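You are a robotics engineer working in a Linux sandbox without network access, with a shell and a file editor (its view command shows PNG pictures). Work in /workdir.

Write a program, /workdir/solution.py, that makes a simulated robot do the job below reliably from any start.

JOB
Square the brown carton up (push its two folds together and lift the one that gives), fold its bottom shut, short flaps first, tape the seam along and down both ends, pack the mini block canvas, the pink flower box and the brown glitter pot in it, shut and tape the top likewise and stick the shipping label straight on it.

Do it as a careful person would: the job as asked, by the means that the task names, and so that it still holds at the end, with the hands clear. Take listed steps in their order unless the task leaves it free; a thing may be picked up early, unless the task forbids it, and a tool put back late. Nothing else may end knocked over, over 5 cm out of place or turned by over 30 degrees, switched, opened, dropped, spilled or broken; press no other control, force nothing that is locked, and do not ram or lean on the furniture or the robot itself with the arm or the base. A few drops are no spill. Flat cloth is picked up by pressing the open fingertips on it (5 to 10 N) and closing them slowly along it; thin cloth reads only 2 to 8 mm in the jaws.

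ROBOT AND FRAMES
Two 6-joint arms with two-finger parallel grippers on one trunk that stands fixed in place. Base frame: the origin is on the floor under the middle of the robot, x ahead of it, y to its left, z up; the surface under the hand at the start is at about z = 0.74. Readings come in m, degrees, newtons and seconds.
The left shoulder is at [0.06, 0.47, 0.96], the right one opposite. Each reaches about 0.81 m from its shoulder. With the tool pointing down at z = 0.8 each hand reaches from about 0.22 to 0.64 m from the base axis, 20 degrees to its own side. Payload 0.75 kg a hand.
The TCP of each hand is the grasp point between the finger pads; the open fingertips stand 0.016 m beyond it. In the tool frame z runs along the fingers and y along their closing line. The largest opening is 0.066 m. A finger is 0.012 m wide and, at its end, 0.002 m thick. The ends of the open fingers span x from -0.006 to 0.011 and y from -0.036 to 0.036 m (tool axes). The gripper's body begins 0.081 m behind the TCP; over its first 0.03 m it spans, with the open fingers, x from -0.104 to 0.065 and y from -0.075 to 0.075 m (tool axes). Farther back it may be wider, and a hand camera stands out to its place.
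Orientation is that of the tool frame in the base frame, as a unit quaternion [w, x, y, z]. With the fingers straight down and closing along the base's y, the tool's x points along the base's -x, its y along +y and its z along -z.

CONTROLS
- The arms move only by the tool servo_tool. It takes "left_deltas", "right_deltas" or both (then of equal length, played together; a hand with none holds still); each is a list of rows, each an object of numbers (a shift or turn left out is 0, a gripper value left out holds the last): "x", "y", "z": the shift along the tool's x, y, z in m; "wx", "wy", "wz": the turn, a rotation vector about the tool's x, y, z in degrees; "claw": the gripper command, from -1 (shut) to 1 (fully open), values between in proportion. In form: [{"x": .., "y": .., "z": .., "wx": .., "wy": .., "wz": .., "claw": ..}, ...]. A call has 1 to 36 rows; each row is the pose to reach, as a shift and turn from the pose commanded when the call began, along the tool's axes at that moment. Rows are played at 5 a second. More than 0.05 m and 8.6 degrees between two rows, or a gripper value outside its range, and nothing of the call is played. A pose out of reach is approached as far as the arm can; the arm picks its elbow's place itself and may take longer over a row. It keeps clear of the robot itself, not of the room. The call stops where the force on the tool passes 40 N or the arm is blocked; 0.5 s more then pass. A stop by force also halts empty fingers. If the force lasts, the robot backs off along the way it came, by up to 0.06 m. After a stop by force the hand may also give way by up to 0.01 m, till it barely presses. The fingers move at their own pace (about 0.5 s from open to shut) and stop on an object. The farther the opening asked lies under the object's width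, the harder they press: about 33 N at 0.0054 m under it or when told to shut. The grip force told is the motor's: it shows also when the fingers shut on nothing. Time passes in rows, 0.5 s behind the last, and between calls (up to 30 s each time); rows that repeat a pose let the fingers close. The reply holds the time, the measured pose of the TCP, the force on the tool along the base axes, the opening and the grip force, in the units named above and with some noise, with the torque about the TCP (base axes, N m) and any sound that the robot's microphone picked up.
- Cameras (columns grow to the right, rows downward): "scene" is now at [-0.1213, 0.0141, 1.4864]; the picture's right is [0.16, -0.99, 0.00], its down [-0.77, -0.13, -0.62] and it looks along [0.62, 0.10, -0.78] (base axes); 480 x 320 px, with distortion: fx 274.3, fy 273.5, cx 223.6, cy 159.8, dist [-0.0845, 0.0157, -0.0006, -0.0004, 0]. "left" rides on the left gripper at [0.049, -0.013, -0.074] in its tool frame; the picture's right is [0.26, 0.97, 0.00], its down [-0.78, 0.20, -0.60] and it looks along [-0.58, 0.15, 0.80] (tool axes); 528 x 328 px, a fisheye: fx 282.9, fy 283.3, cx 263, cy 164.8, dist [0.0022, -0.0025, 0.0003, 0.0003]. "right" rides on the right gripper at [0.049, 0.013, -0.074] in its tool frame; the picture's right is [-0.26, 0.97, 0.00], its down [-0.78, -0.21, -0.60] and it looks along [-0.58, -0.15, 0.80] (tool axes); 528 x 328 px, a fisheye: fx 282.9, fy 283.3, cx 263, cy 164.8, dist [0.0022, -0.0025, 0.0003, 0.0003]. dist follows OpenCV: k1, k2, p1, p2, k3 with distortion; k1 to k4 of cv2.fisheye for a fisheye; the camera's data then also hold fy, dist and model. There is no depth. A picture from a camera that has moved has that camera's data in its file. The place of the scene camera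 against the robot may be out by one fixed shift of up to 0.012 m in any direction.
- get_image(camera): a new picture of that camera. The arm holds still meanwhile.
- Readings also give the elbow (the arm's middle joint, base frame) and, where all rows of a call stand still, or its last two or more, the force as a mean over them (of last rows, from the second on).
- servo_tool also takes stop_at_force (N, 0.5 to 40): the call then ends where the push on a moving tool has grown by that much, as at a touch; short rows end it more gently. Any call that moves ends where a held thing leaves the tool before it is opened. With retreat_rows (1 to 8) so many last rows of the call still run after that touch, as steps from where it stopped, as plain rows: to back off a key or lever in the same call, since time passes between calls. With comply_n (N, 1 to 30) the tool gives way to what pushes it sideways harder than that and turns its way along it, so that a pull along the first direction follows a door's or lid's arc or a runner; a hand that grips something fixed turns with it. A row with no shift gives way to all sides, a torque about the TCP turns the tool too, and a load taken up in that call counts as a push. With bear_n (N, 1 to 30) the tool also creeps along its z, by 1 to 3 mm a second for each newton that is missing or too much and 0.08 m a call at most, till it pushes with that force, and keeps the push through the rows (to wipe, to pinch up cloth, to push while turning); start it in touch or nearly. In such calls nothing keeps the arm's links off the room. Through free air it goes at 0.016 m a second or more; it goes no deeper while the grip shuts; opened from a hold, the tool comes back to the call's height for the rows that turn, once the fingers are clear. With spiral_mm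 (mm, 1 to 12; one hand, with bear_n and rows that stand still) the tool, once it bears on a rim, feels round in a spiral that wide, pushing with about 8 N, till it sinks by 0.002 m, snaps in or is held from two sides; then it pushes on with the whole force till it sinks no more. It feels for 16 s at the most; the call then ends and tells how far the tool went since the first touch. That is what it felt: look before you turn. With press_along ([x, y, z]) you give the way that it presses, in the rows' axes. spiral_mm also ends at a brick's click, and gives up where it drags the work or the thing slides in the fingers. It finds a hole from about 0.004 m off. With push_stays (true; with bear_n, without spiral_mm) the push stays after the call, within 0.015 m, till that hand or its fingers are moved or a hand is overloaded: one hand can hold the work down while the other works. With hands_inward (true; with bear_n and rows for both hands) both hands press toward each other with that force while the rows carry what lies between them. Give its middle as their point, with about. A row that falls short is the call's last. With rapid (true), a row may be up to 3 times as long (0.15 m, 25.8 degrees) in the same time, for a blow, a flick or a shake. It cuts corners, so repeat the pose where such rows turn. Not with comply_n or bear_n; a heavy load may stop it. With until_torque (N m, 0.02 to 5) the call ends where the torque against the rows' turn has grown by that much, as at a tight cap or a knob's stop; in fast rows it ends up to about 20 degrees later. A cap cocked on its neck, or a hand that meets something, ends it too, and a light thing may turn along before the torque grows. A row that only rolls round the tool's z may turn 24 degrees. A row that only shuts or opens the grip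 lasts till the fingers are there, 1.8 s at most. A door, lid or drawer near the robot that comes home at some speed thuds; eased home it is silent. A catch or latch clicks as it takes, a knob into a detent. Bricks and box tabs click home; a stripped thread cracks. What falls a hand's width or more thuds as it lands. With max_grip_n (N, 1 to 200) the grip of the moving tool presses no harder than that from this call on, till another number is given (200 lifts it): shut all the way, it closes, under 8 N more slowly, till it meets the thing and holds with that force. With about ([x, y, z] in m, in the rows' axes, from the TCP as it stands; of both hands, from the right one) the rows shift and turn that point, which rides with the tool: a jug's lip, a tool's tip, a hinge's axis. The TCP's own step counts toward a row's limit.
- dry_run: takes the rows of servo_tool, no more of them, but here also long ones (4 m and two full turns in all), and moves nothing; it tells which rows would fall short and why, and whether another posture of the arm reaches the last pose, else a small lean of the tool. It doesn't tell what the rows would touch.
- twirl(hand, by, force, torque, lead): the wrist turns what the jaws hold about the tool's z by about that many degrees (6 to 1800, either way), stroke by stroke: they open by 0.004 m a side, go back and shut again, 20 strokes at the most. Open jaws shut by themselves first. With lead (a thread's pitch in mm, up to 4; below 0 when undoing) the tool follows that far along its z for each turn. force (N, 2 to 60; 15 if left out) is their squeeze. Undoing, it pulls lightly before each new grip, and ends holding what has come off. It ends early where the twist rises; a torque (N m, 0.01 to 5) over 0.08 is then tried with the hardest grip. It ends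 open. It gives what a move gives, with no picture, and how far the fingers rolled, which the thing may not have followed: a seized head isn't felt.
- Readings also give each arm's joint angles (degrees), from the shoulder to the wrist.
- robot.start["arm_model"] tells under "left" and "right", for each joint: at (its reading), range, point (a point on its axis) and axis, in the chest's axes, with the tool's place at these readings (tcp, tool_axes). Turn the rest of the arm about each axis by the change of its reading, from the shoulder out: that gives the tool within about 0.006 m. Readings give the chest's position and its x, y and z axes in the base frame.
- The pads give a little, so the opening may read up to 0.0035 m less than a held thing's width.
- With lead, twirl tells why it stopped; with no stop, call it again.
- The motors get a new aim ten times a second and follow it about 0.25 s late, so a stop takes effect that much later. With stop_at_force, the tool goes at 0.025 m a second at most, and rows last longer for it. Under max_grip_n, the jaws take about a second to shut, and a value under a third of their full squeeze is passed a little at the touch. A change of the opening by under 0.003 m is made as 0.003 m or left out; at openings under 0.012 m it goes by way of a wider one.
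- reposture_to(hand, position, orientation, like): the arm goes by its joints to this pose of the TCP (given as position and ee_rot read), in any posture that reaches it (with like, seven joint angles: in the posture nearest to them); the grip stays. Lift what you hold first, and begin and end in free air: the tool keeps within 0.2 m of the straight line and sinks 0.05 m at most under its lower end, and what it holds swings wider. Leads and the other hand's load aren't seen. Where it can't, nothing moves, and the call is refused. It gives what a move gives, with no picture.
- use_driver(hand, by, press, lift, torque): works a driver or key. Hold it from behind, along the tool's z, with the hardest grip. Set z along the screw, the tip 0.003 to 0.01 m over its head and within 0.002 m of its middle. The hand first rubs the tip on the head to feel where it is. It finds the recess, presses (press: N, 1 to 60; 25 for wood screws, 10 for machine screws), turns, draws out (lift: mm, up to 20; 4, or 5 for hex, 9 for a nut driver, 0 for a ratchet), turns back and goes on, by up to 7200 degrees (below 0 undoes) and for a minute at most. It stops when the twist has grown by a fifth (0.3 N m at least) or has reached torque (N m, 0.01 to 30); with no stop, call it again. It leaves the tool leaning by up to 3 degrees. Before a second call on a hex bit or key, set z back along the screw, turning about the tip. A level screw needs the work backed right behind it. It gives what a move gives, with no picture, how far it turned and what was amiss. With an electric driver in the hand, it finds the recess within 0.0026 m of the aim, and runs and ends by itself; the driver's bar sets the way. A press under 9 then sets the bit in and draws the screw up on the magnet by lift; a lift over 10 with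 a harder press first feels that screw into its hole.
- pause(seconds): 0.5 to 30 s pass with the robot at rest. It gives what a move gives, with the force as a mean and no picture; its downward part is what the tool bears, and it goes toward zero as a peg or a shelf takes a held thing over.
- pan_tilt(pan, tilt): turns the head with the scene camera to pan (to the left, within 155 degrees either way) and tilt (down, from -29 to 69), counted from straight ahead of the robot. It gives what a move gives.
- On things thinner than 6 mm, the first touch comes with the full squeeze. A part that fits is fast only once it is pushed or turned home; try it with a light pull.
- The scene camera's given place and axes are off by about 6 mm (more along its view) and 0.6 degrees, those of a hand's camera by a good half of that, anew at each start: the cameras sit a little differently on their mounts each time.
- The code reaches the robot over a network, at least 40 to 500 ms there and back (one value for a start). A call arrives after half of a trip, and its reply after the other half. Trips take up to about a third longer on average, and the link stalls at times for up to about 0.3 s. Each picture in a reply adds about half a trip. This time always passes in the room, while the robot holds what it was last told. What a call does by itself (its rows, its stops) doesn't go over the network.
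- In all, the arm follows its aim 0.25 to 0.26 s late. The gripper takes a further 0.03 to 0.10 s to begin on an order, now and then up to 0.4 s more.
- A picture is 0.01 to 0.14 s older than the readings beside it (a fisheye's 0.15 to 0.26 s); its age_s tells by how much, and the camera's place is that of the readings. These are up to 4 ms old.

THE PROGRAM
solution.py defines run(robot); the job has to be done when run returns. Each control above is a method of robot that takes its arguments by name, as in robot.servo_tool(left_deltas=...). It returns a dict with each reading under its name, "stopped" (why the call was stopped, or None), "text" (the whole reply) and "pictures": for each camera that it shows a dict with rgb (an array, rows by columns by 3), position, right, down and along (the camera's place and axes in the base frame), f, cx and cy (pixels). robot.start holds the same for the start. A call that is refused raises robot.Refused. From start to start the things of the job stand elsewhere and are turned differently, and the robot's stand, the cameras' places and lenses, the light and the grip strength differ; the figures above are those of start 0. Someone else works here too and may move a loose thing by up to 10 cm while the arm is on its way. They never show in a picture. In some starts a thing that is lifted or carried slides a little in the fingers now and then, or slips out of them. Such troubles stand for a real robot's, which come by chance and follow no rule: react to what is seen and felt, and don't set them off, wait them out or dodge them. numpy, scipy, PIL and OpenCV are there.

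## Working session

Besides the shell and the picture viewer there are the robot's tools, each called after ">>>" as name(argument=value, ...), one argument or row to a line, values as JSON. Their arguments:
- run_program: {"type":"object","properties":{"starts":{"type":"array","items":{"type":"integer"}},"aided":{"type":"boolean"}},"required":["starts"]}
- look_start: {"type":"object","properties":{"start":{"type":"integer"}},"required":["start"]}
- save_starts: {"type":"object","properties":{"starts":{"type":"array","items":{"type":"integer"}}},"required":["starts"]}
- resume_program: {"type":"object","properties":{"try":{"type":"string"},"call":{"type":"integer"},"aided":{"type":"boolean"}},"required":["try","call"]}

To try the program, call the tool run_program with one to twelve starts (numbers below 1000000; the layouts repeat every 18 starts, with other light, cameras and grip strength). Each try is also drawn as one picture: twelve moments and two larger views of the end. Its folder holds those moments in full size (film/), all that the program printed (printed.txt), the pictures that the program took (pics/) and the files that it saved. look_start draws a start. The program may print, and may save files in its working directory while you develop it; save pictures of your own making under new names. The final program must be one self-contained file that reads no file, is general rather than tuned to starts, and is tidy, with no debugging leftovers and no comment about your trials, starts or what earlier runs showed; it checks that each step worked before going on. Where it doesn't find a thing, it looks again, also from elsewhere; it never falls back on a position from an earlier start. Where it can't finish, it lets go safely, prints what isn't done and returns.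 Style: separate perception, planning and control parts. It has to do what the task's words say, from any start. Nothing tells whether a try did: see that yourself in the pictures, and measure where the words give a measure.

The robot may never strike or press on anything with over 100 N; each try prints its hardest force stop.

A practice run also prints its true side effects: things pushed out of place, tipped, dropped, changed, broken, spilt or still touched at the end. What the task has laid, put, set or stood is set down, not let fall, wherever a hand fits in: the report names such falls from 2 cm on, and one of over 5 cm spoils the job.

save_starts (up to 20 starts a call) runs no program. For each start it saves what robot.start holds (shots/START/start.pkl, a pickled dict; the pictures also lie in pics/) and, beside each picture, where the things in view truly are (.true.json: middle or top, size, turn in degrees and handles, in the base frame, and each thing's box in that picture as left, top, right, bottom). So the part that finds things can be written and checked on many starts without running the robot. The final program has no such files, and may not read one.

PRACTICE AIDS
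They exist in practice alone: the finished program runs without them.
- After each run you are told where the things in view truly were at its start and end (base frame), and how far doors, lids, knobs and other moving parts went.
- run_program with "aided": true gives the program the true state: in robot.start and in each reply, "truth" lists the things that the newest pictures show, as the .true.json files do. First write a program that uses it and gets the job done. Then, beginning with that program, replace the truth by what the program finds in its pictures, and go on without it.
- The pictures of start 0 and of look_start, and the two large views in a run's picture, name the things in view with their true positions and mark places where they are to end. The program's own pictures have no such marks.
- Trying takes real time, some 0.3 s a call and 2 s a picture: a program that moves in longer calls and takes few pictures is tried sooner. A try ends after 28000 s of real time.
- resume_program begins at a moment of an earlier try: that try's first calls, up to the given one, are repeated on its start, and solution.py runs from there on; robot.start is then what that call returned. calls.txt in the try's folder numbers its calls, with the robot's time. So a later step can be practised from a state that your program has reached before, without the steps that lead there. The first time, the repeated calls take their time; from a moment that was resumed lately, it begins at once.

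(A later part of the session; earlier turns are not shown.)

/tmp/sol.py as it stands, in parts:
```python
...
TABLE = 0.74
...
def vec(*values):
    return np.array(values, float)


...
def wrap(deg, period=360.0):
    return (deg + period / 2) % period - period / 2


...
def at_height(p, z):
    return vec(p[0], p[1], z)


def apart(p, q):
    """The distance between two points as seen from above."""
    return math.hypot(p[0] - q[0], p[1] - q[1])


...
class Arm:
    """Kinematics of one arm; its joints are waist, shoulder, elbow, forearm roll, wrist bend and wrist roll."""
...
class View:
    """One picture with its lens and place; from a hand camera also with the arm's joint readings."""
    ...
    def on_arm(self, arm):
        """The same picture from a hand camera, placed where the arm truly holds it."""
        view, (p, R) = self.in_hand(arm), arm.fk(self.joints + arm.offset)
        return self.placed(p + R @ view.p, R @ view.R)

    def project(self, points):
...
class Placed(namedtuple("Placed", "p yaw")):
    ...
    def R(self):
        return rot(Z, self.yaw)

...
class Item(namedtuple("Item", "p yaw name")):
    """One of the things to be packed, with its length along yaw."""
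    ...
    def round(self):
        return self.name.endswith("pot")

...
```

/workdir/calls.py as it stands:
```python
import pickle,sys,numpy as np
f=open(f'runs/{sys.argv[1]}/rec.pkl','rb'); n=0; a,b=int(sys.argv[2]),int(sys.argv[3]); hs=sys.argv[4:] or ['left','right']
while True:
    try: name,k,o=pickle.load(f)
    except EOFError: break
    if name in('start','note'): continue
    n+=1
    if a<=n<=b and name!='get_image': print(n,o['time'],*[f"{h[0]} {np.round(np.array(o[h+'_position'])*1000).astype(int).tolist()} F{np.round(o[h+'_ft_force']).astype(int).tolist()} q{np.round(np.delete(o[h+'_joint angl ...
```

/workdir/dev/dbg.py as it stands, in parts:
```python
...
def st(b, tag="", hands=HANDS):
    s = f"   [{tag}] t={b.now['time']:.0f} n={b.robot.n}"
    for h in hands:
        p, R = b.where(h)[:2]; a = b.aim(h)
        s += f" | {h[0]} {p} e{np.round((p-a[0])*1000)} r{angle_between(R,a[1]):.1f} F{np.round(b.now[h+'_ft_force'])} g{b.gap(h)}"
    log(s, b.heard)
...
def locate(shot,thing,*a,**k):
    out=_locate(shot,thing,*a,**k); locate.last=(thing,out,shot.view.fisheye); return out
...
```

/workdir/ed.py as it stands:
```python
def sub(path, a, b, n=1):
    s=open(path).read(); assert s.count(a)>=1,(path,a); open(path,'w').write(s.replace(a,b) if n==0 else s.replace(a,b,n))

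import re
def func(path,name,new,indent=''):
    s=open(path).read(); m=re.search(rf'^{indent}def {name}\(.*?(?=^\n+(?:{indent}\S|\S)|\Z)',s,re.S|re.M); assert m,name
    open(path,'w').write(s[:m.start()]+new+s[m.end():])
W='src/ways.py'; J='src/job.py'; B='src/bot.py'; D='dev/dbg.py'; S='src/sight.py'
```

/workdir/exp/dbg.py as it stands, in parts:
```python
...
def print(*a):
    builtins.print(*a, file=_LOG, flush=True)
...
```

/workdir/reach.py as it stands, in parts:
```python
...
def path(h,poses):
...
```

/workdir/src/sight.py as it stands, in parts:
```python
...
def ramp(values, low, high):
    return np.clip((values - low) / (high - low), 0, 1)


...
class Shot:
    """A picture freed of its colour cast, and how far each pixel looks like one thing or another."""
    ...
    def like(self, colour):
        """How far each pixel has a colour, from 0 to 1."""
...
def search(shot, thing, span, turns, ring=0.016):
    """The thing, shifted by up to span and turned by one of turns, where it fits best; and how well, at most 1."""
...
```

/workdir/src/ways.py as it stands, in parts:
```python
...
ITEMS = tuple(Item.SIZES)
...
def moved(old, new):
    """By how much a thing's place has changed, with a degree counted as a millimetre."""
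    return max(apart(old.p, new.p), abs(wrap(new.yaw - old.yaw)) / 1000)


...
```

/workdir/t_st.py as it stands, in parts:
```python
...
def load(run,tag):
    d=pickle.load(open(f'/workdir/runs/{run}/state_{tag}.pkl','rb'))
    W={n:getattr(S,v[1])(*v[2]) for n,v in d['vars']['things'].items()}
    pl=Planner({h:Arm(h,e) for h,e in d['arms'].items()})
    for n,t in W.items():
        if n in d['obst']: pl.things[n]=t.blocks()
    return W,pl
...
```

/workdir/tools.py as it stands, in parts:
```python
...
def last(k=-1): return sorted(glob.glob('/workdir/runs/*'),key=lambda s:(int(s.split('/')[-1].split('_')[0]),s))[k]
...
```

```bash
cd /workdir && sed -n 120,200p dev/dbg.py; sed -n 338,356p runs/112_start26/log.txt | cut -c1-200; python3 calls.py 112_start26 726 738 left | cut -c1-220
```

```text
    def peek(self,tag='',cam='scene'):
        self.bot.picture(cam); c,M,s=truebox(self.bot.robot.last); log('   peek',tag,c,s)
    def save(self,tag):
        d={k:v for k,v in vars(self).items() if k not in('bot','planner') and not callable(v)}
        def enc(v): return {k:enc(x) for k,x in v.items()} if isinstance(v,dict) else [enc(x) for x in v] if isinstance(v,list) else ('@',type(v).__name__,tuple(v)) if hasattr(v,'_fields') else v
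        pickle.dump(dict(n=self.bot.robot.n+BASE,vars=enc(d),obst=list(self.planner.things),arms={h:np.r_[a.offset,a.shoulder-Arm(h).shoulder,a.mount] for h,a in self.bot.arms.items()}),open(f'state_{tag}.pkl','wb'))
    def restore(self,blob):
        S=pickle.loads(zlib.decompress(base64.b64decode(blob)))
        def dec(v): return {k:dec(x) for k,x in v.items()} if isinstance(v,dict) else [dec(x) for x in v] if isinstance(v,list) else globals()[v[1]](*v[2]) if isinstance(v,tuple) and v and isinstance(v[0],str) and v[0]=='@' else v
        vars(self).update(dec(S['vars'])); self.bot.arms.update({h:Arm(h,e) for h,e in S['arms'].items()})
        for n,t in self.things.items():
            if n in S['obst']: self.note(n,t)
    def do(self,*names):
        for n in names:
            n,*arg=n.split(':'); tag=n+''.join('_'+a.split()[-1] for a in arg); tag+='2'*(tag in self.save.__func__.__dict__); self.save.__func__.__dict__[tag]=1
            self.save(tag); log(f"== {tag} t={self.bot.now['time']:.0f} n={self.bot.robot.n}")
            try: self.attempt(getattr(self,n),*arg)
            except Trouble as e: log('GAVE UP',e); print('GAVE UP',n); return
            except Exception: log(traceback.format_exc()); print('CRASH',n); return
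        self.save('end'); log(f"== end t={self.bot.now['time']:.0f} n={self.bot.robot.n}")
BASE=0; BLOB=None
def start(robot):
    j=Dev(Rec(robot))
    if BLOB: j.restore(BLOB)
    return j
ALL=['look_round','square','turn_up:bottom','fold_short_flaps','fold_long_flaps','tape','turn_up:top']+['pack:'+n for n in ITEMS]+['fold_short_flaps','fold_long_flaps','tape','take_label','stick_label']
def tp(j,tag=''):
    j.bot.picture('scene'); T=j.bot.robot.T; c,M,s=truebox(j.bot.robot.last); g=T['red tape gun']; P=j.bot.where('right')
    G=Gun.held(*j.slip,j.pry).placed(P.p,P.R); d=np.array(g['centre'])-g['handles'][0]; d0=G.R@vec(.087,.0184,0)
    R=rot(unit(np.cross(d0,d)),math.degrees(math.acos(min(1,unit(d0)@unit(d)))))@G.R
    r=np.array(g['centre'])+R@Gun.ROLLER-c; a=M[:,0]
    j.bot.robot.note('tp',c,M,r)
    log('   TP',tag,'box',np.round(c*1000),f'yaw{bearing(a):.1f} up{np.round(M[:2,2]*57)} roller',np.round(vec(r@a,r@np.cross(a,Z),r[2]-LID)*1000),f'tilt{math.degrees(math.asin(-R[2,0])):.0f} |d|{np.linalg.norm(d)*1000:.0f}',' '.join(w for w in s.split() if 'tf' in w),j.bot.listen())
def sq(j,tag=''):
    j.bot.picture('scene'); T=j.bot.robot.last; w=T.get('brown carton back wall'); r=T.get('brown carton'); o=''
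    for h in HANDS:
        o+=f" | {h[0]} e{np.round((j.bot.where(h).p-j.bot.aim(h).p)*1000)}"
    log('  SQ',tag,'a',w and round(180-w['now']),r and np.round(np.array(r['centre'])*1000),r and r['yaw'],o)
def slow(j,plan,every=2,tag=''):
    for k,l in enumerate(plan):
        n=max(map(len,l.ways.values()))
        for i in range(0,n,every):
            Job.follow(j,[Leg({h:P[i:i+every] for h,P in l.ways.items()},dict(l.pace,hold=0))],despite=SPRINGING); j.bot.picture('scene'); c,M,s=truebox(j.bot.robot.last)
            log(f'  {tag}{k}.{i}',None if c is None else f'{np.round(c*1000)} y{bearing(M[:,0]):.0f} up{np.round(M[:2,2]*57)}',s,*[f"|{h[0]} e{np.round((j.bot.where(h).p-j.bot.aim(h).p)*1000)}" for h in l.ways])
== take_label t=1304 n=722
   see n=723 carton [ 0.384 -0.202] 112 s0.91 err[-8. -4.  2.] -1 tilt0 btf=90 bw=92 ftf=90 ltf=96 rtf=96 rw=88
   see n=724  label [0.593 0.138] 26 s0.84 err[-2. -6.  0.] -0
   choose 1.0 [-15.0] 0s
   see n=725  label [0.593 0.138] 26 s0.83 err[-2. -6.  0.] -0
   see n=727  label [0.594 0.139] 26 s0.69 err[-1. -5.  0.] 0
   !! call 731 STOP stopped in row 18 (left hand): the force on the tool passed its limit at 40 N (the readings are from after the
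TROUBLE n=731 t=1318 a hand was stopped (stopped in row 18 (left hand): the force on the tool passed its limit at 40 N (the readings are from after the stop); the commanded pose is now the measured on
   see n=733 carton [ 0.384 -0.202] 112 s0.91 err[-9. -4.  2.] -1 tilt0 btf=90 bw=92 ftf=90 ltf=96 lw=88 rtf=96 rw=88
   recovered n=733
   see n=734 carton [ 0.384 -0.202] 112 s0.91 err[-9. -4.  2.] -1 tilt0 btf=90 bw=92 ftf=90 ltf=96 lw=88 rtf=96 rw=88
   see n=735  label [ 0.65  -0.002] 42 s0.27 err[ 337. -296. -136.] -23 MISS
   see n=736  label [ 0.652 -0.026] 2 s0.57 err[ 339. -320. -136.] -63
   choose -0.11 [-37.5] 0s
   see n=737  label [ 0.652 -0.026] 2 s0.58 err[ 339. -320. -136.] -63
   see n=739  label [ 0.695 -0.02 ] -14 s0.55 err[155.   4.   3.] 38
   see n=741  label [ 0.652 -0.026] 2 s0.58 err[ 346. -311. -137.] 27
   see n=743  label [ 0.699 -0.021] -14 s0.55 err[147.   4.  -3.] -85
   see n=745  label [ 0.652 -0.026] 1 s0.58 err[ 348. -317. -137.] 25
726 1308.5 l [486 91 872] F[-2 1 2] q[60 46 86 -91 67 33] g25 
728 1310.0 l [516 109 822] F[-7 9 5] q[56 53 84 -95 64 38] g25 
729 1312.0 l [551 124 821] F[-6 6 4] q[52 54 81 -98 61 37] g25 
730 1313.6 l [551 124 821] F[-3 4 3] q[52 54 81 -98 61 38] g4 
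731 1317.7 l [473 105 822] F[-1 -1 -1] q[61 52 86 -88 69 38] g4 stopped in row 18 (lef
732 1321.1 l [301 301 999] F[6 -5 1] q[38 -23 127 -6 57 9] g0 
738 1326.7 l [531 -19 863] F[-8 10 5] q[50 48 82 31 -27 -121] g25 
```

```bash
cd /workdir && cat grab.py; python3 - <<'E'
import pickle
f=open('runs/112_start26/rec.pkl','rb'); n=0
while True:
    try: name,k,o=pickle.load(f)
    except Exception: break
    if name in('note','start'): continue
    n+=1
    if n in (727,733):
        for t in o['truth']:
            if 'label' in t['name'] or 'feeder' in t['name']: print(n,t)
    if n in (730,731): print(o['text'][:900])
E
```

```text
"""grab.py scale cols x0 y0 x1 y1 RUN:n[,n..] ... -> v/a.png from the pictures in rec.pkl"""
import pickle,sys,numpy as np,cv2
def calls(run):
    f=open(f'runs/{run}/rec.pkl','rb'); n=0
    while True:
        try: name,k,o=pickle.load(f)
        except Exception: return
        if name in('start','note'): continue
        n+=1; yield n,name,k,o
if __name__=='__main__':
    sc,cols=float(sys.argv[1]),int(sys.argv[2]); x0,y0,x1,y1=map(int,sys.argv[3:7]); ims=[]
    for a in sys.argv[7:]:
        run,ns=a.split(':'); want=[range(int(v.split('-')[0]),int(v.split('-')[-1])+1) for v in ns.split(',')]
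        for n,name,k,o in calls(run):
            if name=='get_image' and any(n in w for w in want):
                im=np.array(o['pictures'][k['camera']]['rgb'])
                im=cv2.resize(im[y0:y1,x0:x1] if k['camera']=='scene' else im,(int((x1-x0)*sc),int((y1-y0)*sc)),interpolation=cv2.INTER_CUBIC)
                ims.append(cv2.putText(im.copy(),f'{run[:3]}/{run[9:]} {n}',(2,12),0,.4,(255,255,0),1))
    ims+=[ims[0]*0]*(-len(ims)%cols)
    cv2.imwrite('v/a.png',np.vstack([np.hstack(ims[i:i+cols]) for i in range(0,len(ims),cols)])[...,::-1])
727 {'name': 'shipping label', 'centre': [0.595, 0.144, 0.815], 'size': [0.076, 0.114, 0.0], 'yaw': -64.0, 'tilt': 0, 'foot_top_z': [0.814, 0.816]}
727 {'name': 'label feeder', 'centre': [0.618, 0.155, 0.777], 'size': [0.12, 0.118, 0.075], 'yaw': -64.0, 'tilt': 0, 'foot_top_z': [0.74, 0.815]}
time: 1313.6
left_position: [0.5512, 0.1238, 0.8208]
left_ee_rot: [0.357, 0.534, 0.589, 0.49]
left_ft_force: [-3.4, 3.6, 3.3]
left_mean force: [-4.7, 3.77, 2.66]
left_ft_torque: [0.0, -0.38, 0.24]
left_finger_gap: 0.0043
left_finger_force: 27.6
left_joint angles: [51.9, 54.4, 0.0, 80.8, -97.8, 60.7, 37.5]
left_elbow: [0.232, 0.2509, 1.0859]
right_position: [0.3285, -0.494, 1.0225]
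right_ee_rot: [0.195, -0.015, 0.981, 0.017]
right_ft_force: [7.5, -1.7, 3.5]
right_mean force: [7.46, -1.12, 4.0]
right_ft_torque: [0.11, 0.31, 0.06]
right_finger_gap: 0.0658
right_finger_force: 0.0
right_joint angles: [-9.4, -30.8, 0.0, 128.7, 6.6, 60.4, -13.3]
right_elbow: [-0.0411, -0.4529, 1.2479]
left joints allow a turn about the tool's z of: [210.0, -130.0]
chest position: [-0.0002, 0.0, 0.9599]
chest axes: [[1.0, 0.0, 0.0001], [0.0, 1.0, 0.0], [-0.0001, 0.0, 1.0]]
head pan, tilt: [-10.1, 48.0]
time: 1317.7
left_position: [0.4727, 0.1046, 0.8215]
left_ee_rot: [0.334, 0.521, 0.607, 0.499]
left_ft_force: [-1.3, -0.6, -1.3]
left_ft_torque: [-0.06, -0.3, 0.13]
left_finger_gap: 0.0041
left_finger_force: 26.7
left_joint angles: [61.3, 51.9, 0.0, 85.7, -88.3, 69.4, 38.5]
left_elbow: [0.1909, 0.2309, 1.098]
right_position: [0.3287, -0.494, 1.0226]
right_ee_rot: [0.196, -0.015, 0.98, 0.017]
right_ft_force: [2.1, -1.0, 2.5]
right_ft_torque: [0.04, 0.34, 0.04]
right_finger_gap: 0.0658
right_finger_force: 0.1
right_joint angles: [-9.4, -30.8, 0.0, 128.7, 6.6, 60.4, -13.3]
right_elbow: [-0.0411, -0.4529, 1.2479]
left joints allow a turn about the tool's z of: [210.0, -130.0]
chest position: [-0.0002, 0.0, 0.9599]
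chest axes: [[1.0, 0.0, 0.0], [0.0, 1.0, 0.0], [0.0, 0.0, 1.0]]
head pan, tilt: [-10.1, 48.0]
stops so far: 1, the hardest at 40 N
stopped in row 18 (left hand): the force on the t
733 {'name': 'shipping label', 'centre': [0.313, 0.294, 0.951], 'size': [0.076, 0.114, 0.0], 'yaw': -25.0, 'tilt': 90, 'foot_top_z': [0.887, 1.014]}
733 {'name': 'label feeder', 'centre': [0.541, 0.137, 0.777], 'size': [0.12, 0.118, 0.075], 'yaw': -65.0, 'tilt': 0, 'foot_top_z': [0.74, 0.815]}
```

```bash
cd /workdir && grep -n "SIZES" -A3 src/things.py | head; cat t_st.py; cat sh.sh tl.sh; sed -n '/== pack_canvas/,$p' runs/112_start35/log.txt | cut -c1-130 | head -32
```

```text
169:    SIZES = {"mini block canvas": (0.0795, 0.0555, 0.0255), "pink flower box": (0.0895, 0.052, 0.0335),
170-             "brown glitter pot": (0.0515, 0.0515, 0.04)}
171-
172-    @property
--
174:        return dict(zip(self.SIZES, ("teal", "pink", "orange")))[self.name]
175-
176-    @property
177-    def size(self):
178:        return vec(*self.SIZES[self.name])
import pickle,os,sys
os.system('cd /workdir; cat src/base.py src/things.py src/sight.py src/route.py src/ways.py src/bot.py src/job.py > /tmp/sol.py'); sys.path.insert(0,'/tmp')
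from sol import *
import sol as S
np.set_printoptions(precision=3,suppress=True,linewidth=200)
def load(run,tag):
    d=pickle.load(open(f'/workdir/runs/{run}/state_{tag}.pkl','rb'))
    W={n:getattr(S,v[1])(*v[2]) for n,v in d['vars']['things'].items()}
    pl=Planner({h:Arm(h,e) for h,e in d['arms'].items()})
    for n,t in W.items():
        if n in d['obst']: pl.things[n]=t.blocks()
    return W,pl
def why(pl,plan,ignore=(),hands=HANDS):
    o=''
    for h,P in joined(plan).items():
        if h not in hands: continue
        t=pl.track(h,P); J=np.array(t.joints); a=pl.arms[h]
        m=np.minimum(J-a.offset-a.LOW,a.HIGH-J+a.offset); i,k=np.unravel_index(m.argmin(),m.shape)
        c={n:[pl.clearance(h,[q],P[0].gap or .02,[m for m in pl.things if m!=n]) for q in J] for n in pl.things if n not in ignore}; n=min(c,key=lambda n:min(c[n]))
        o+=f' | {h[0]} m{t.margin:.0f} j{k}={J[i,k]:.0f}@{i/len(J):.2f} c{min(c[n])*1000:.0f} {n[-6:]}@{np.argmin(c[n])/len(J):.2f}'
    return o
#!/bin/bash
# sh.sh RUN from-pattern [width]: compact log from a pattern on
awk "/$2/,0" runs/$1/log.txt | sed 's/  */ /g; s/\. / /g; s/\.\]/]/g; s/\[ /[/g; s/0\.0/.0/g; s/0\.\([1-9]\)/.\1/g; s/stopped in //; s/; the comm.*//; s/ bw=92//; s/ [lr]w=88//g' | grep -v "left the tool" | cut -c1-${3:-100}
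#!/bin/bash
# compact tape log
for r in "$@"; do echo $r; ./sh.sh $r "== tape" 200 | grep -E "^ roll |^ tape \[|TP|^== tape|TROUBLE" | awk '/^==/{print $2; next} /TROUBLE/{print buf; print; buf=""; next} /TP/{sub(/.*roller /,""); sub(/ tilt.*/,""); buf=buf $0; next} /tape \[/{c++; sub(/ tape /,""); t=t $0; if(c%3==0) {print buf; print "     " t; buf="";t=""}; next} /\[-\.15 /{next} {sub(/.*-> \[/,""); sub(/\] \[[^]]*\]/,""); buf=buf "|" $0}' | sed 's/  */ /g;s/, rip/r/g;s/rip/r/g;s/snap/S/g;s/ |/|/g'; done
== pack_canvas t=603 n=323
   see n=324 carton [ 0.385 -0.183] 97 s0.90 err[-9.  2.  2.] 0 tilt0 bBf=90 bw=92 lw=88 rBf=92 rw=88
   see n=325 er box [0.343 0.201] -4 s0.77 err[-7.  1.  0.] -0
   see n=326 er pot [0.308 0.11 ] 0 s0.82 err[-7. -0.  0.] 0
   see n=327 canvas [0.442 0.186] 75 s0.59 err[-6.  2.  0.] 1
   see n=329 canvas* [0.442 0.186] 74 s0.62 err[-6.  2.  0.] 0
   see n=339 canvas [0.302 0.031] -181 s0.64 err[-7.  0.  0.] 0
   choose 0.87 [180, 12] 0s
   see n=341 canvas* [0.302 0.03 ] -180 s0.49 err[-7. -1.  0.] 1
   see n=348 canvas [ 0.361 -0.026] -180 s0.52 err[-6.  1.  0.] -0
   choose -2.49 [180, 12] 0s
TROUBLE n=348 t=653 the hands have no room or no reach for it
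   see n=349 carton [ 0.385 -0.183] 97 s0.90 err[-8.  2.  2.] -0 tilt0 bw=92 fBf=90 lw=88 rBf=92 rw=88
   recovered n=349
   see n=350 carton [ 0.385 -0.183] 97 s0.89 err[-8.  1.  2.] -0 tilt0 bw=92 fBf=90 lw=88 rBf=92 rw=88
   inside {'teal': 0, 'pink': 1, 'orange': 8}
   see n=354 carton [ 0.385 -0.183] 97 s0.90 err[-8.  2.  2.] -0 tilt0 bBf=90 bw=92 rBf=92 rw=88
   see n=355 er box [0.341 0.2  ] -5 s0.78 err[-7.  1.  0.] -1
   see n=356 er pot [0.308 0.11 ] 0 s0.83 err[-7. -0.  0.] 0
   see n=357 canvas [ 0.349 -0.037] -270 s0.52 err[-18. -10.   0.] 90
TROUBLE n=357 t=662 the left hand has no room or no reach for the mini block canvas
   see n=358 carton [ 0.385 -0.183] 97 s0.90 err[-8.  2.  2.] 0 tilt0 bBf=90 bw=92 rBf=92 rw=88
   recovered n=358
   see n=359 carton [ 0.385 -0.183] 97 s0.90 err[-8.  2.  2.] -0 tilt0 bBf=90 bw=92 rBf=92 rw=88
   inside {'teal': 0, 'pink': 2, 'orange': 8}
   see n=363 carton [ 0.385 -0.183] 97 s0.90 err[-8.  2.  2.] -0 tilt0 bBf=90 bw=92 rBf=92 rw=88
   see n=364 er box [0.341 0.2  ] -4 s0.78 err[-7.  1.  0.] -0
   see n=365 er pot [0.308 0.109] 0 s0.82 err[-7. -1.  0.] 0
   see n=366 canvas [ 0.349 -0.037] -270 s0.52 err[-18. -10.   0.] 90
   see n=368 canvas* [ 0.358 -0.024] -281 s0.49 err[-9.  3.  0.] 79
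   see n=375 canvas [ 0.377 -0.033] -363 s0.58 err[-6.  0.  0.] -1
TROUBLE n=375 t=698 the left hand has no room or no reach for the mini block canvas
```

```bash
cd /workdir && python3 grab.py 4 2 130 150 260 240 112_start35:348,357,368,375; cat src/sight.py | sed -n 1,215p
```

```text
# ======================================================================================
# Perception
# ======================================================================================

def ramp(values, low, high):
    return np.clip((values - low) / (high - low), 0, 1)


def sample(image, uv, outside=None):
    border = dict(borderMode=cv2.BORDER_REPLICATE) if outside is None else dict(borderValue=outside)
    return cv2.remap(image, uv[..., 0].astype(np.float32), uv[..., 1].astype(np.float32), cv2.INTER_LINEAR, **border)


def level_grid(centre, half, cell):
    """Points of a level square; rows run along x and columns along y."""
    steps = np.arange(-round(half / cell), round(half / cell) + 1) * cell
    return centre + steps[:, None, None] * X + steps[None, :, None] * Y


def table_colour(views):
    """The colour that a camera gives to the grey table."""
    ground = level_grid(vec(0.48, -0.17, TABLE), 0.36, 0.005)[36:-36]
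    logs = np.log(np.vstack([sample(v.rgb, v.project(ground), 0).reshape(-1, 3) for v in views]) + 1.0)
    logs = logs[(logs.min(1) > math.log(60)) & (logs.max(1) < math.log(235))]
    warmth = logs[:, 0] - logs[:, 2]
    counts, edges = np.histogram(warmth, 40, (-0.8, 1.2))
    counts = np.convolve(counts, [1, 2, 1], "same")
    peaks = [k for k in range(1, 39) if counts[k] >= max(counts[k - 1], counts[k + 1], 0.3 * counts.max())]
    return np.exp(np.median(logs[np.abs(warmth - edges[peaks[0]] - 0.025) < 0.1], axis=0))


class Shot:
    """A picture freed of its colour cast, and how far each pixel looks like one thing or another."""

    GREY = 140.0

    def __init__(self, view, table, arms=()):
        """arms: points of the robot that may hide things, and how thick it is there."""
        self.view = view
        self.rgb = cv2.GaussianBlur(view.rgb.astype(np.float32), (0, 0), 0.6) * (self.GREY / table).astype(np.float32)
        logs = np.log(self.rgb + 6)
        self.light = logs.mean(2) - math.log(self.GREY + 6)
        self.warmth = logs[..., 0] - logs[..., 2]
        self.redness = logs[..., 0] - logs[..., 1]
        black = (self.rgb.max(2) < 78) & (np.abs(self.warmth) < 0.38) & (np.abs(self.redness) < 0.22)
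        size = 9 if view.fisheye else 3
        black = cv2.morphologyEx(black.astype(np.uint8), cv2.MORPH_OPEN, np.ones((size, size), np.uint8))
        self.known = 1 - cv2.dilate(black, np.ones((3, 3), np.uint8)).astype(np.float32)
        self.behind_arms = np.zeros_like(black)
        for points, thick in arms:
            depths = (points - view.p) @ view.R[:, 2]
            for uv, radius in zip(view.project(points), view.f[0] * (thick + 0.02) / np.maximum(depths, 0.1)):
                cv2.circle(self.behind_arms, np.clip(uv, -1e4, 1e4).round().astype(int).tolist(), round(radius), 1, -1)

    def like(self, colour):
        """How far each pixel has a colour, from 0 to 1."""
        light, warmth, redness = self.light, self.warmth, self.redness
        if colour == "card":
            return ramp(warmth, 0.25, 0.45) * ramp(redness, 0.6, 0.45)
        if colour == "teal":
            return np.maximum(ramp(warmth, -0.08, -0.22) * ramp(redness, -0.05, -0.2), 0.5 * ramp(redness - 0.6 * warmth, 0.02, 0.08))
        if colour == "pink":
            pink = ramp(redness - 0.4 * warmth, 0.01, 0.05) * ramp(warmth, 0.55, 0.4) * ramp(warmth, -0.05, 0.03)
            return np.maximum(pink, ramp(light, 0.2, 0.35) * (1.0 if self.view.fisheye else 0.5))
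        if colour == "orange":
            return ramp(redness - 0.35 * warmth, 0.04, 0.1) * ramp(warmth, 0.45, 0.65) * ramp(redness, 0.7, 0.55)
        if colour == "red":
            return ramp(redness - 0.5 * warmth, 0.1, 0.3) * ramp(redness, 0.3, 0.5)
        if colour == "board":
            return cv2.morphologyEx(ramp(light, 0.15, 0.3), cv2.MORPH_CLOSE, np.ones((21, 21), np.uint8))
        return ramp(light, -0.5, 0.3) if self.view.fisheye else ramp(light, 0.1, 0.35)

    def masked(self, colour):
        """The same shot with nothing taken as seen round the arms, except for a colour; and the carton's shadow as seen."""
        shot = copy.copy(self)
        if colour == "card" and self.behind_arms.any():
            shot.known = np.maximum(self.known, 1 - cv2.dilate(self.behind_arms, np.ones((15, 15), np.uint8)))
        shot.known = shot.known * np.maximum(1 - self.behind_arms, self.like(colour) > 0.5)
        return shot

    def unmasked(self):
        """The same shot with its black parts, mostly the robot's own, taken as seen."""
        shot = copy.copy(self)
        shot.known = np.ones_like(self.known)
        return shot


def hulls(view, solids):
    """For each convex solid the indices, among all their vertices, of its outline as the camera sees it."""
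    c = (np.vstack(solids) - view.p) @ view.R
    flat = (c[:, :2] / np.maximum(c[:, 2:], 0.01)).astype(np.float32)
    starts = np.cumsum([0] + [len(solid) for solid in solids])
    return [a + cv2.convexHull(flat[a:b], returnPoints=False)[:, 0] for a, b in zip(starts, starts[1:])], flat


def outline(view, solids):
    """Samples of the joint outline of convex solids, as weights of their vertices; and the same a little farther on."""
    rings, flat = hulls(view, solids)
    first, second = np.concatenate(rings), np.concatenate([np.roll(ring, -1) for ring in rings])
    uv = view.project(np.vstack(solids))
    counts = np.clip(np.round(np.linalg.norm(uv[second] - uv[first], axis=1) / (8 if view.fisheye else 3)), 0, 60).astype(int)
    counts[(counts == 0) & (np.arange(len(counts)) % 2 == 0)] = 1
    edge = np.repeat(np.arange(len(counts)), counts)
    t = np.concatenate([(np.arange(n) + 0.5) / n for n in counts if n])
    mix = np.eye(len(flat))[first[edge]] * (1 - t[:, None]) + np.eye(len(flat))[second[edge]] * t[:, None]
    step = (np.eye(len(flat))[second[edge]] - np.eye(len(flat))[first[edge]]) * 0.01
    c = (mix @ np.vstack(solids) - view.p) @ view.R
    beyond = c[:, :2] / np.maximum(c[:, 2:], 0.01) + unit(flat[second] - flat[first])[edge][:, ::-1] * (1, -1) * 3 / view.f[0]
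    free = c[:, 2] > 0.03
    for ring in rings:
        side, to = flat[np.roll(ring, -1)] - flat[ring], beyond[:, None] - flat[ring]
        free &= (side[:, 0] * to[..., 1] - side[:, 1] * to[..., 0]).min(1) < 0
    return mix[free], (mix + step)[free]


def profiles(view, points, ahead, reach):
    """Pixels of points on an edge, the edge's outward normals, and offsets along these with their pixels."""
    uv = view.project(points)
    normal = unit(view.project(ahead) - uv)[:, ::-1] * (1, -1)
    offsets = np.arange(-reach - 3, reach + 3.01, 0.5)
    return uv, normal, offsets, uv[:, None] + normal[:, None] * offsets[:, None]


def peak_of(scores, offsets):
    """Where each row of scores is highest, between its samples."""
    k = np.clip(scores.argmax(1), 1, scores.shape[1] - 2)
    a, b, c = (scores[np.arange(len(k)), k + d] for d in (-1, 0, 1))
    return offsets[k] + np.clip((c - a) / (4 * np.maximum(2 * b - a - c, 1e-6)), -0.5, 0.5)


def along_edge(image, grid, normal):
    tangent = normal[:, None, ::-1] * (-1, 1)
    return sum(sample(image, grid + tangent * k) for k in (-1.5, 0, 1.5)) / 3


def watch_outline(shot, likeness, model, place=None):
    """An observer of the outline of the solids model(x), as seen from the view place(x)."""
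    place = place or (lambda x: shot.view)

    def observe(x, reach):
        view, solids = place(x), model(x)
        mix, ahead = outline(view, solids)
        if not len(mix):
            return lambda x: np.zeros(0)
        uv, normal, offsets, grid = profiles(view, mix @ np.vstack(solids), ahead @ np.vstack(solids), reach)
        box = np.ones((1, 6), np.float32) / 6
        like = cv2.filter2D(along_edge(likeness, grid, normal), -1, box, anchor=(0, 0))
        clear = cv2.erode(sample(shot.known, grid, 0), np.ones((1, 11), np.uint8))[:, 6:-6] > 0.5
        score = (like[:, :-12] - like[:, 7:-5]) * clear * (1 - 0.4 * (offsets[6:-6] / reach) ** 2)
        rough = offsets[6:-6][score.argmax(1)]
        colours = along_edge(shot.rgb, grid, normal)
        change = np.linalg.norm(colours[:, 2:] - colours[:, :-2], axis=2)
        found = peak_of(change * ramp(np.abs(offsets[1:-1] - rough[:, None]), 3.0, 1.5), offsets[1:-1])
        ok = score.max(1) > 0.3
        target, normal, mix = (uv + normal * found[:, None])[ok], normal[ok], mix[ok]
        return lambda x: ((place(x).project(mix @ np.vstack(model(x))) - target) * normal).sum(1)
    return observe


def watch_creases(shot, model, place):
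    """An observer of the thin dark lines model(x) on card."""
    t = np.linspace(0.05, 0.95, 18)[:, None, None]

    def points(x, more=0.0):
        lines = model(x)
        return (lines[:, 0] + (lines[:, 1] - lines[:, 0]) * (t + more)).reshape(-1, 3)

    def observe(x, reach):
        uv, normal, offsets, grid = profiles(place(x), points(x), points(x, 0.01), reach + 1)
        light, card = along_edge(shot.light, grid, normal), sample(shot.like("card") * shot.known, grid, 0)
        even = (np.minimum(card[:, 16:], card[:, :-16]) > 0.8) & (np.abs(light[:, 16:] - light[:, :-16]) < 0.12)
        score = ((light[:, 16:] + light[:, :-16]) / 2 - light[:, 8:-8]) * even
        ok = (score.max(1) > 0.03) & (reach < 20)
        target = uv + normal * peak_of(score, offsets[8:-8])[:, None]
        return lambda x: ((place(x).project(points(x)) - target) * normal).sum(1)[ok]
    return observe


def adjust(observers, spread, reaches):
    """The parameters, about zero with this spread, that suit the observers best; and the errors left, in pixels."""
    spread = np.asarray(spread, float)
    x = np.zeros(len(spread))
    for reach in reaches:
        measures = [observe(x, reach) for observe in observers]

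        def errors(x):
            return np.concatenate([measure(x) for measure in measures])

        r = errors(x)
        J = np.column_stack([(errors(x + dx) - r) / 1e-3 for dx in np.diag(spread) * 1e-3])
        step, scale = np.zeros(len(x)), max(0.6, reach / 5)
        for _ in range(8):
            w = 1 / (scale ** 2 + (r + J @ step) ** 2) / 8
            step = -np.linalg.solve(J.T @ (J * w[:, None]) + np.eye(len(x)), J.T @ (w * r) + x / spread)
        x = x + step * spread
    return x, np.abs(errors(x))


def search(shot, thing, span, turns, ring=0.016):
    """The thing, shifted by up to span and turned by one of turns, where it fits best; and how well, at most 1."""
    view, best = shot.view, (thing, -1.0)
    centre = np.vstack(thing.solids()).mean(0)
    cell = 0.004 if span > 0.05 or thing.colour == "card" else 0.002

    def cast(solid):
        return view.p + (solid - view.p) * ((centre[2] - view.p[2]) / np.minimum(solid[:, 2:] - view.p[2], -0.02))

    shadows = [[cast(solid) - centre for solid in thing.nudged((0, 0, turn)).solids()] for turn in turns]
    n = math.ceil((min(0.6, max(np.abs(solid).max() for solids in shadows for solid in solids)) + ring) / cell)
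    m = round(span / cell)
    signed = sample((2 * shot.like(thing.colour) - 1) * shot.known, view.project(level_grid(centre, (n + m) * cell, cell)), 0)
    kernel = cv2.getStructuringElement(cv2.MORPH_ELLIPSE, (2 * round(ring / cell) + 1,) * 2)
    for turn, solids in zip(turns, shadows):
        mask = np.zeros((2 * n + 1, 2 * n + 1), np.uint8)
        for solid in solids:
```

View /workdir/v/a.png

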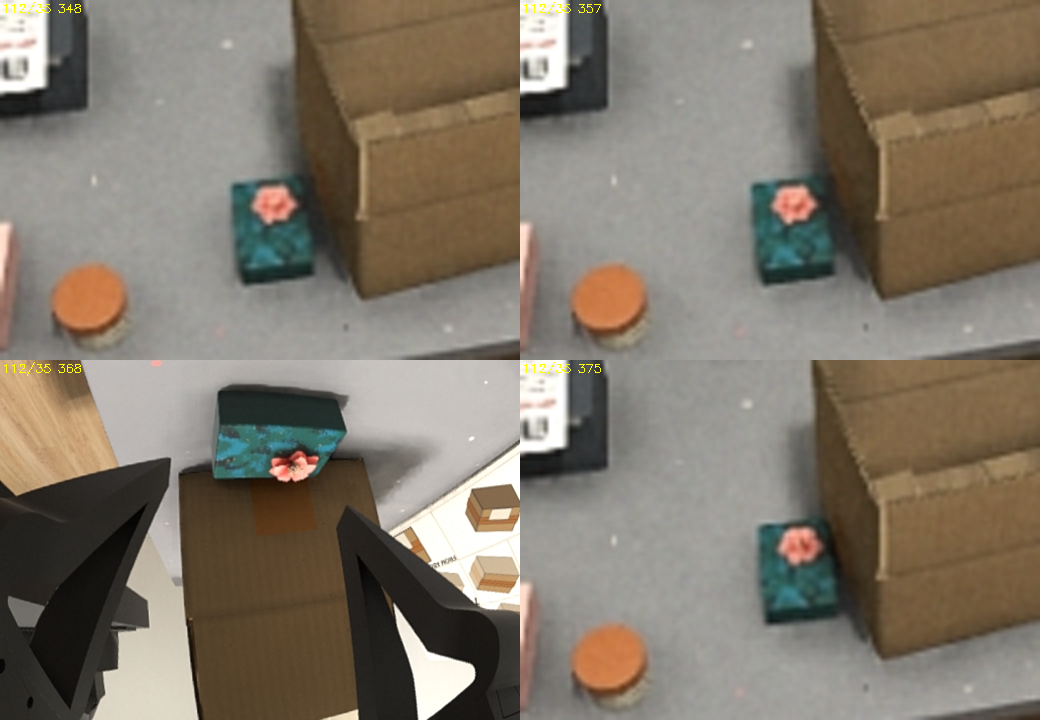

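```bash
cd /workdir && sed -n 215,275p src/sight.py; cat t_shot.py; sed -n 166,197p src/things.py
```

```text
        for solid in solids:
            cv2.fillConvexPoly(mask, cv2.convexHull(np.round((solid[:, 1::-1] / cell + n) * 16).astype(np.int32)), 1, shift=4)
        around = cv2.dilate(mask, kernel) - mask
        template = (0.6 * mask / mask.sum() - 0.4 * around / max(1, around.sum())).astype(np.float32)
        _, score, _, (j, i) = cv2.minMaxLoc(cv2.matchTemplate(signed.astype(np.float32), template, cv2.TM_CCORR))
        if score > best[1]:
            best = thing.nudged(((i - m) * cell, (j - m) * cell, turn)), score
    return best


def locate(shot, thing, span, turn):
    """The thing as a shot shows it, within span and turn of where it was thought to be; and how well it fits."""
    shot = shot.unmasked() if isinstance(thing, Label) else shot.masked(thing.colour)
    if isinstance(thing, Item) and thing.round:
        turn = 0
    expected = thing
    if span > 0.04:
        thing, _ = search(shot, thing, span, np.linspace(-turn, turn, 2 * math.ceil(turn / 8) + 1))
        span, turn = 0.02, min(turn, 8)
    thing, score = search(shot, thing, span, np.linspace(-turn, turn, 2 * math.ceil(turn / 3) + 1))
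    if thing.colour == "card" and favours(shot, thing, expected) < 0.1:
        thing = expected
    observer = watch_outline(shot, shot.like(thing.colour), lambda x: thing.nudged(x).solids())
    spread = (0.01, 0.01, 4, 8) if isinstance(thing, Carton) and thing.up == "back" else (0.01, 0.01, 4)
    x, _ = adjust([observer], spread, (8, 5, 3) if shot.view.fisheye else (4, 3, 2))
    return thing.nudged(x), score


def silhouette(view, solids):
    mask = np.zeros(view.rgb.shape[:2], np.int16)
    for solid in solids:
        cv2.fillConvexPoly(mask, cv2.convexHull(np.round(view.project(solid) * 16).astype(np.int32)), 1, shift=4)
    return mask


def favours(shot, thing, rival):
    """How far a shot shows a thing rather than its rival, from -1 to 1, judged by where the two differ."""
    weights = (silhouette(shot.view, thing.solids()) - silhouette(shot.view, rival.solids())) * shot.known
    return (weights * (2 * shot.like(thing.colour) - 1)).sum() / (np.abs(weights).sum() + 20)


def short_flap_angle(shot, carton, side):
    """How far an upper short flap is folded in, by where its edge stands out against the far long flap; 0 if nowhere."""
    angles, radii = np.arange(15, 130, 3.0), np.linspace(0.04, 0.072, 9)
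    reach = np.array([Z * cos(angle) - carton.along * side * sin(angle) for angle in angles])
    corner = carton.at(side * (END - BOARD / 2), FLANK - 2 * BOARD, SHORT_HINGE)
    light = np.median(sample(shot.light, shot.view.project(corner + reach[:, None] * radii[:, None])), axis=1)
    rise = np.exp(light[6:] - light.max()) - np.exp(light[:-6] - light.max())
    return angles[3:-3][rise.argmax()] if rise.max() > 0.08 else 0.0


def gun_slip(shot, hand, slip):
    """How the gun has slipped in a hand with this pose: arguments for Gun.held, which were slip before."""
    def gun(slip, shift=ZERO):
        return Gun.held(*slip).placed(hand.p + shift, hand.R)

    for rival in itertools.product(np.arange(0, 0.045, 0.008), (0, 10, 20, 30), [slip[2]]):
        if favours(shot, gun(rival), gun(slip)) > 0.35:
            slip = vec(*rival)
    observer = watch_outline(shot, shot.like("red"), lambda x: gun(slip + x[:3], x[3:]).solids())
    return slip + adjust([observer], (0.01, 1.5, 3, 0.002, 0.002, 0.002), (6, 4, 3, 2))[0][:3]
from t_st import *
from grab import calls
import cv2
def shot_at(run,n0,tag='tape'):
    st=pickle.load(open(f'runs/{run}/state_{tag}.pkl','rb')); now={}
    for n,name,k,o in calls(run):
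        now.update(o)
        if n==n0: break
    cam=k['camera']; q=vec(*now[cam+'_joint angles'])[[0,1,3,4,5,6]]
    return Shot(View(o['pictures'][cam],q).on_arm(Arm(cam,st['arms'][cam])),st['vars']['table'][cam])
if __name__=='__main__':
  ims=[]
  for run,n,p,yaw in (('110_start8',255,(.472,-.478),7),('109_start17',217,(.459,-.512),10)):
    sh=shot_at(run,n); g0=Gun.lying(vec(*p,0),yaw); g,sc=locate(sh,g0,.035,12); print(g.p,g.yaw,sc)
    im=cv2.resize(np.array(sh.view.rgb)[:220,150:380],None,fx=2,fy=2)
    for t,col in((g0,(0,255,0)),(g,(0,0,255))):
        for s in t.solids(): cv2.polylines(im,[cv2.convexHull(((sh.view.project(s)-(150,0)+.5)*2).astype(np.int32))],True,col,1)
    ims.append(im)
    print(pickle.load(open(f'runs/{run}/state_tape.pkl','rb'))['arms']['right'])
  cv2.imwrite('v/a.png',np.hstack(ims)[...,::-1])

class Item(namedtuple("Item", "p yaw name")):
    """One of the things to be packed, with its length along yaw."""
    SIZES = {"mini block canvas": (0.0795, 0.0555, 0.0255), "pink flower box": (0.0895, 0.052, 0.0335),
             "brown glitter pot": (0.0515, 0.0515, 0.04)}

    @property
    def colour(self):
        return dict(zip(self.SIZES, ("teal", "pink", "orange")))[self.name]

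    @property
    def size(self):
        return vec(*self.SIZES[self.name])

    @property
    def round(self):
        return self.name.endswith("pot")

    def nudged(self, x):
        return self._replace(p=self.p + vec(x[0], x[1], 0), yaw=self.yaw + x[2])

    def blocks(self):
        return [Block(self.p + Z * self.size[2] / 2, rot(Z, self.yaw), self.size / 2)]

    def solids(self):
        """What shows its colour: all of a block, the lid of the pot."""
        length, _, height = self.size
        return [self.p + cylinder(0, 0, length / 2, height - 0.0135, height)] if self.round else [corners(self.blocks()[0])]


class Gun(namedtuple("Gun", "p R")):
    """The tape gun by its middle. Its x axis runs from the handle to the roller; z is up when it lies on the table."""
```

```bash
cd /workdir && cat > t_can.py <<'E'
from t_st import *
import glob
out=[]
for d in sorted(glob.glob('runs/11[0-2]_start*')+glob.glob('runs/109_start*')):
    try: st=pickle.load(open(d+'/state_square.pkl','rb')); f=open(d+'/rec.pkl','rb')
    except Exception: continue
    now={}; n=0; seen=set()
    while True:
        try: name,k,o=pickle.load(f)
        except Exception: break
        if name=='note':
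            if o[0]=='spot' and o[1] in ITEMS[:2]:
                t=[t for t in last.get('truth',[]) if t['name']==o[1]]
                if not t: continue
                t=t[0]; key=(cam,o[1],tuple(t['centre']))
                if key in seen: continue
                seen.add(key); v=View(last['pictures'][cam],vec(*now[cam+'_joint angles'])[[0,1,3,4,5,6]] if cam!='scene' else None)
                v=v.moved(st['vars']['head']) if cam=='scene' else v.on_arm(Arm(cam,st['arms'][cam]))
                out.append((d[5:],n,cam,v,st['vars']['table'][cam],o[1],t['centre'],t['yaw']+90))
            continue
        if name!='start': n+=1
        now.update(o)
        if name=='get_image': last=o; cam=k['camera']
pickle.dump(out,open('/tmp/can.pkl','wb')); print(len(out))
E
python3 t_can.py; cat > t_can2.py <<'E'
from t_st import *
D=pickle.load(open('/tmp/can.pkl','rb')); R={}
for run,n,cam,v,tab,name,c,yaw in D:
    sh=Shot(v,tab); it=Item(at_height(vec(*c),TABLE),yaw,name)
    a=search(sh,it,0.06,[-8,0,8])[1]; b=search(sh,it,0.06,[75,82,90,98,105])[1]
    f,s=locate(sh,it,*((0.12,90) if cam=='scene' else (0.035,12)))
    R.setdefault((cam=='scene',name),[]).append((round(a-b,2),round(s,2),round(abs(wrap(f.yaw-yaw,180))),round(apart(f.p,it.p)*1e3),run.replace('_start','/'),n))
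for k,v in R.items():
    A=np.array([x[:4] for x in v]); print(k,len(v),'med',np.median(A,0),'min',A.min(0),'max',A.max(0),[(float(x[0]),)+x[4:] for x in sorted(v)[:3]])
E
python3 t_can2.py
```

```text
178
(True, 'mini block canvas') 56 med [0.2 0.6 0.5 4.5] min [0.   0.53 0.   1.  ] max [0.33 0.7  3.   7.  ] [(0.0, '112/35', 348), (0.12, '109/1', 90), (0.14, '109/8', 91)]
(True, 'pink flower box') 40 med [0.27  0.635 1.    5.   ] min [0.16 0.38 0.   1.  ] max [0.44 0.78 3.   8.  ] [(0.16, '109/15', 428), (0.18, '109/15', 447), (0.18, '109/15', 419)]
(False, 'mini block canvas') 50 med [0.225 0.64  0.    4.   ] min [0.09 0.49 0.   0.  ] max [ 0.3   0.73  1.   13.  ] [(0.09, '112/27', 356), (0.1, '112/35', 341), (0.12, '111/29', 377)]
(False, 'pink flower box') 32 med [0.325 0.705 0.    4.   ] min [0.11 0.57 0.   0.  ] max [ 0.55  0.92  1.   12.  ] [(0.11, '111/29', 398), (0.2, '109/8', 548), (0.21, '111/8', 502)]
```

```bash
cd /workdir && cat > /tmp/a.py <<'E'
import sys; sys.path.insert(0,'/workdir')
from t_st import *
D=pickle.load(open('/tmp/can.pkl','rb')); ims=[]
for run,n,cam,v,tab,name,c,yaw in D:
    if (run,n) in (('112_start35',348),('109_start1',90),('109_start8',91),('112_start35',327)) and 'canvas' in name:
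        sh=Shot(v,tab); u,w=v.project(vec(*c)[None])[0].astype(int); sl=np.s_[w-25:w+25,u-25:u+25]
        s=((2*sh.like('teal')-1)*sh.known*127+128)[sl]
        ims.append(cv2.resize(np.vstack([np.array(v.rgb)[sl],np.dstack([s]*3).astype(np.uint8)]),None,fx=4,fy=4,interpolation=0))
cv2.imwrite('/workdir/v/a.png',np.hstack(ims)[...,::-1])
E
python3 /tmp/a.py
```

```text
(no output)
```

View /workdir/v/a.png

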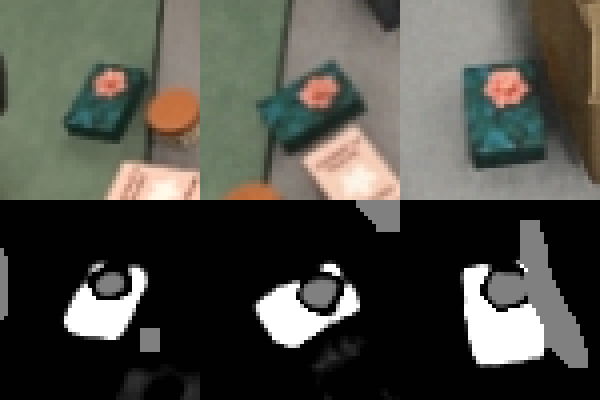

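```bash
cd /workdir && python3 - <<'E'
from ed import *
sub(S,"""            return np.maximum(ramp(warmth, -0.08, -0.22) * ramp(redness, -0.05, -0.2), 0.5 * ramp(redness - 0.6 * warmth, 0.02, 0.08))
""","""            teal, flower = ramp(warmth, -0.08, -0.22) * ramp(redness, -0.05, -0.2), ramp(redness - 0.6 * warmth, 0.02, 0.08)
            return np.maximum(filled(teal, 61 if self.view.fisheye else 21), 0.5 * flower)
""")
sub(S,'''def level_grid(''','''def filled(likeness, reach):
    """A likeness with the dents and holes of its patches filled, as far as they lie near the patches."""
    mask = (likeness > 0.5).astype(np.uint8)
    near = cv2.dilate(mask, np.ones((reach, reach), np.uint8))
    for contour in cv2.findContours(mask, cv2.RETR_EXTERNAL, cv2.CHAIN_APPROX_SIMPLE)[0]:
        cv2.fillConvexPoly(mask, cv2.convexHull(contour), 1)
    return np.maximum(likeness, cv2.erode(mask, np.ones((3, 3), np.uint8)) * near)


def level_grid(''')
E
python3 t_can2.py; grep -n "def area_inside" -A10 src/sight.py
```

```text
(True, 'mini block canvas') 56 med [0.22 0.75 1.   4.5 ] min [0.02 0.64 0.   1.  ] max [0.34 0.91 3.   7.  ] [(0.02, '112/35', 348), (0.12, '109/1', 90), (0.14, '111/29', 52)]
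(True, 'pink flower box') 40 med [0.27  0.635 1.    5.   ] min [0.16 0.38 0.   1.  ] max [0.44 0.78 3.   8.  ] [(0.16, '109/15', 428), (0.18, '109/15', 447), (0.18, '109/15', 419)]
(False, 'mini block canvas') 50 med [0.26 0.81 0.   4.  ] min [0.13 0.68 0.   0.  ] max [ 0.38  0.93  1.   13.  ] [(0.13, '112/27', 356), (0.14, '112/35', 341), (0.15, '111/29', 377)]
(False, 'pink flower box') 32 med [0.325 0.705 0.    4.   ] min [0.11 0.57 0.   0.  ] max [ 0.55  0.92  1.   12.  ] [(0.11, '111/29', 398), (0.2, '109/8', 548), (0.21, '111/8', 502)]
328:def area_inside(shot, carton, colour):
329-    """How much of a level just above the open carton's floor shows a colour, in square metres."""
330-    cell = 0.002
331-    grid = np.array([[carton.at(s, n, 0.035 - LID) for n in np.arange(-0.075, 0.075, cell)] for s in np.arange(-0.1, 0.1, cell)])
332-    return sample(shot.like(colour) * shot.known, shot.view.project(grid), 0).sum() * cell ** 2
333-
334-
335-def watch_fingers(shots, place):
336-    """An observer of the open fingertips, which are the one thing that is dark in all of a hand's shots."""
337-    finger = np.array([(x, y, 0.016) for x in (0.0084, -0.0013) for y in (0.033, 0.035)]
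338-                      + [(x, y, -0.012) for x, wide in ((0.0144, 0.0455), (-0.0112, 0.0475)) for y in (0.0356, wide)])
```

```bash
cd /workdir && sed 's/sh=Shot(v,tab);/sh=Shot(v,tab); sh=sh.unmasked() if cam=="scene" else sh;/' t_can2.py > t_can3.py; python3 t_can3.py | head -2; rm t_can3.py
```

```text
(True, 'mini block canvas') 56 med [0.22 0.75 1.   4.  ] min [0.1  0.65 0.   1.  ] max [0.34 0.91 3.   7.  ] [(0.1, '109/1', 90), (0.14, '109/11', 52), (0.15, '109/1', 381)]
(True, 'pink flower box') 40 med [0.27  0.635 1.    5.   ] min [0.16 0.38 0.   1.  ] max [0.44 0.78 3.   8.  ] [(0.16, '109/15', 428), (0.16, '112/30', 396), (0.18, '109/15', 447)]
```

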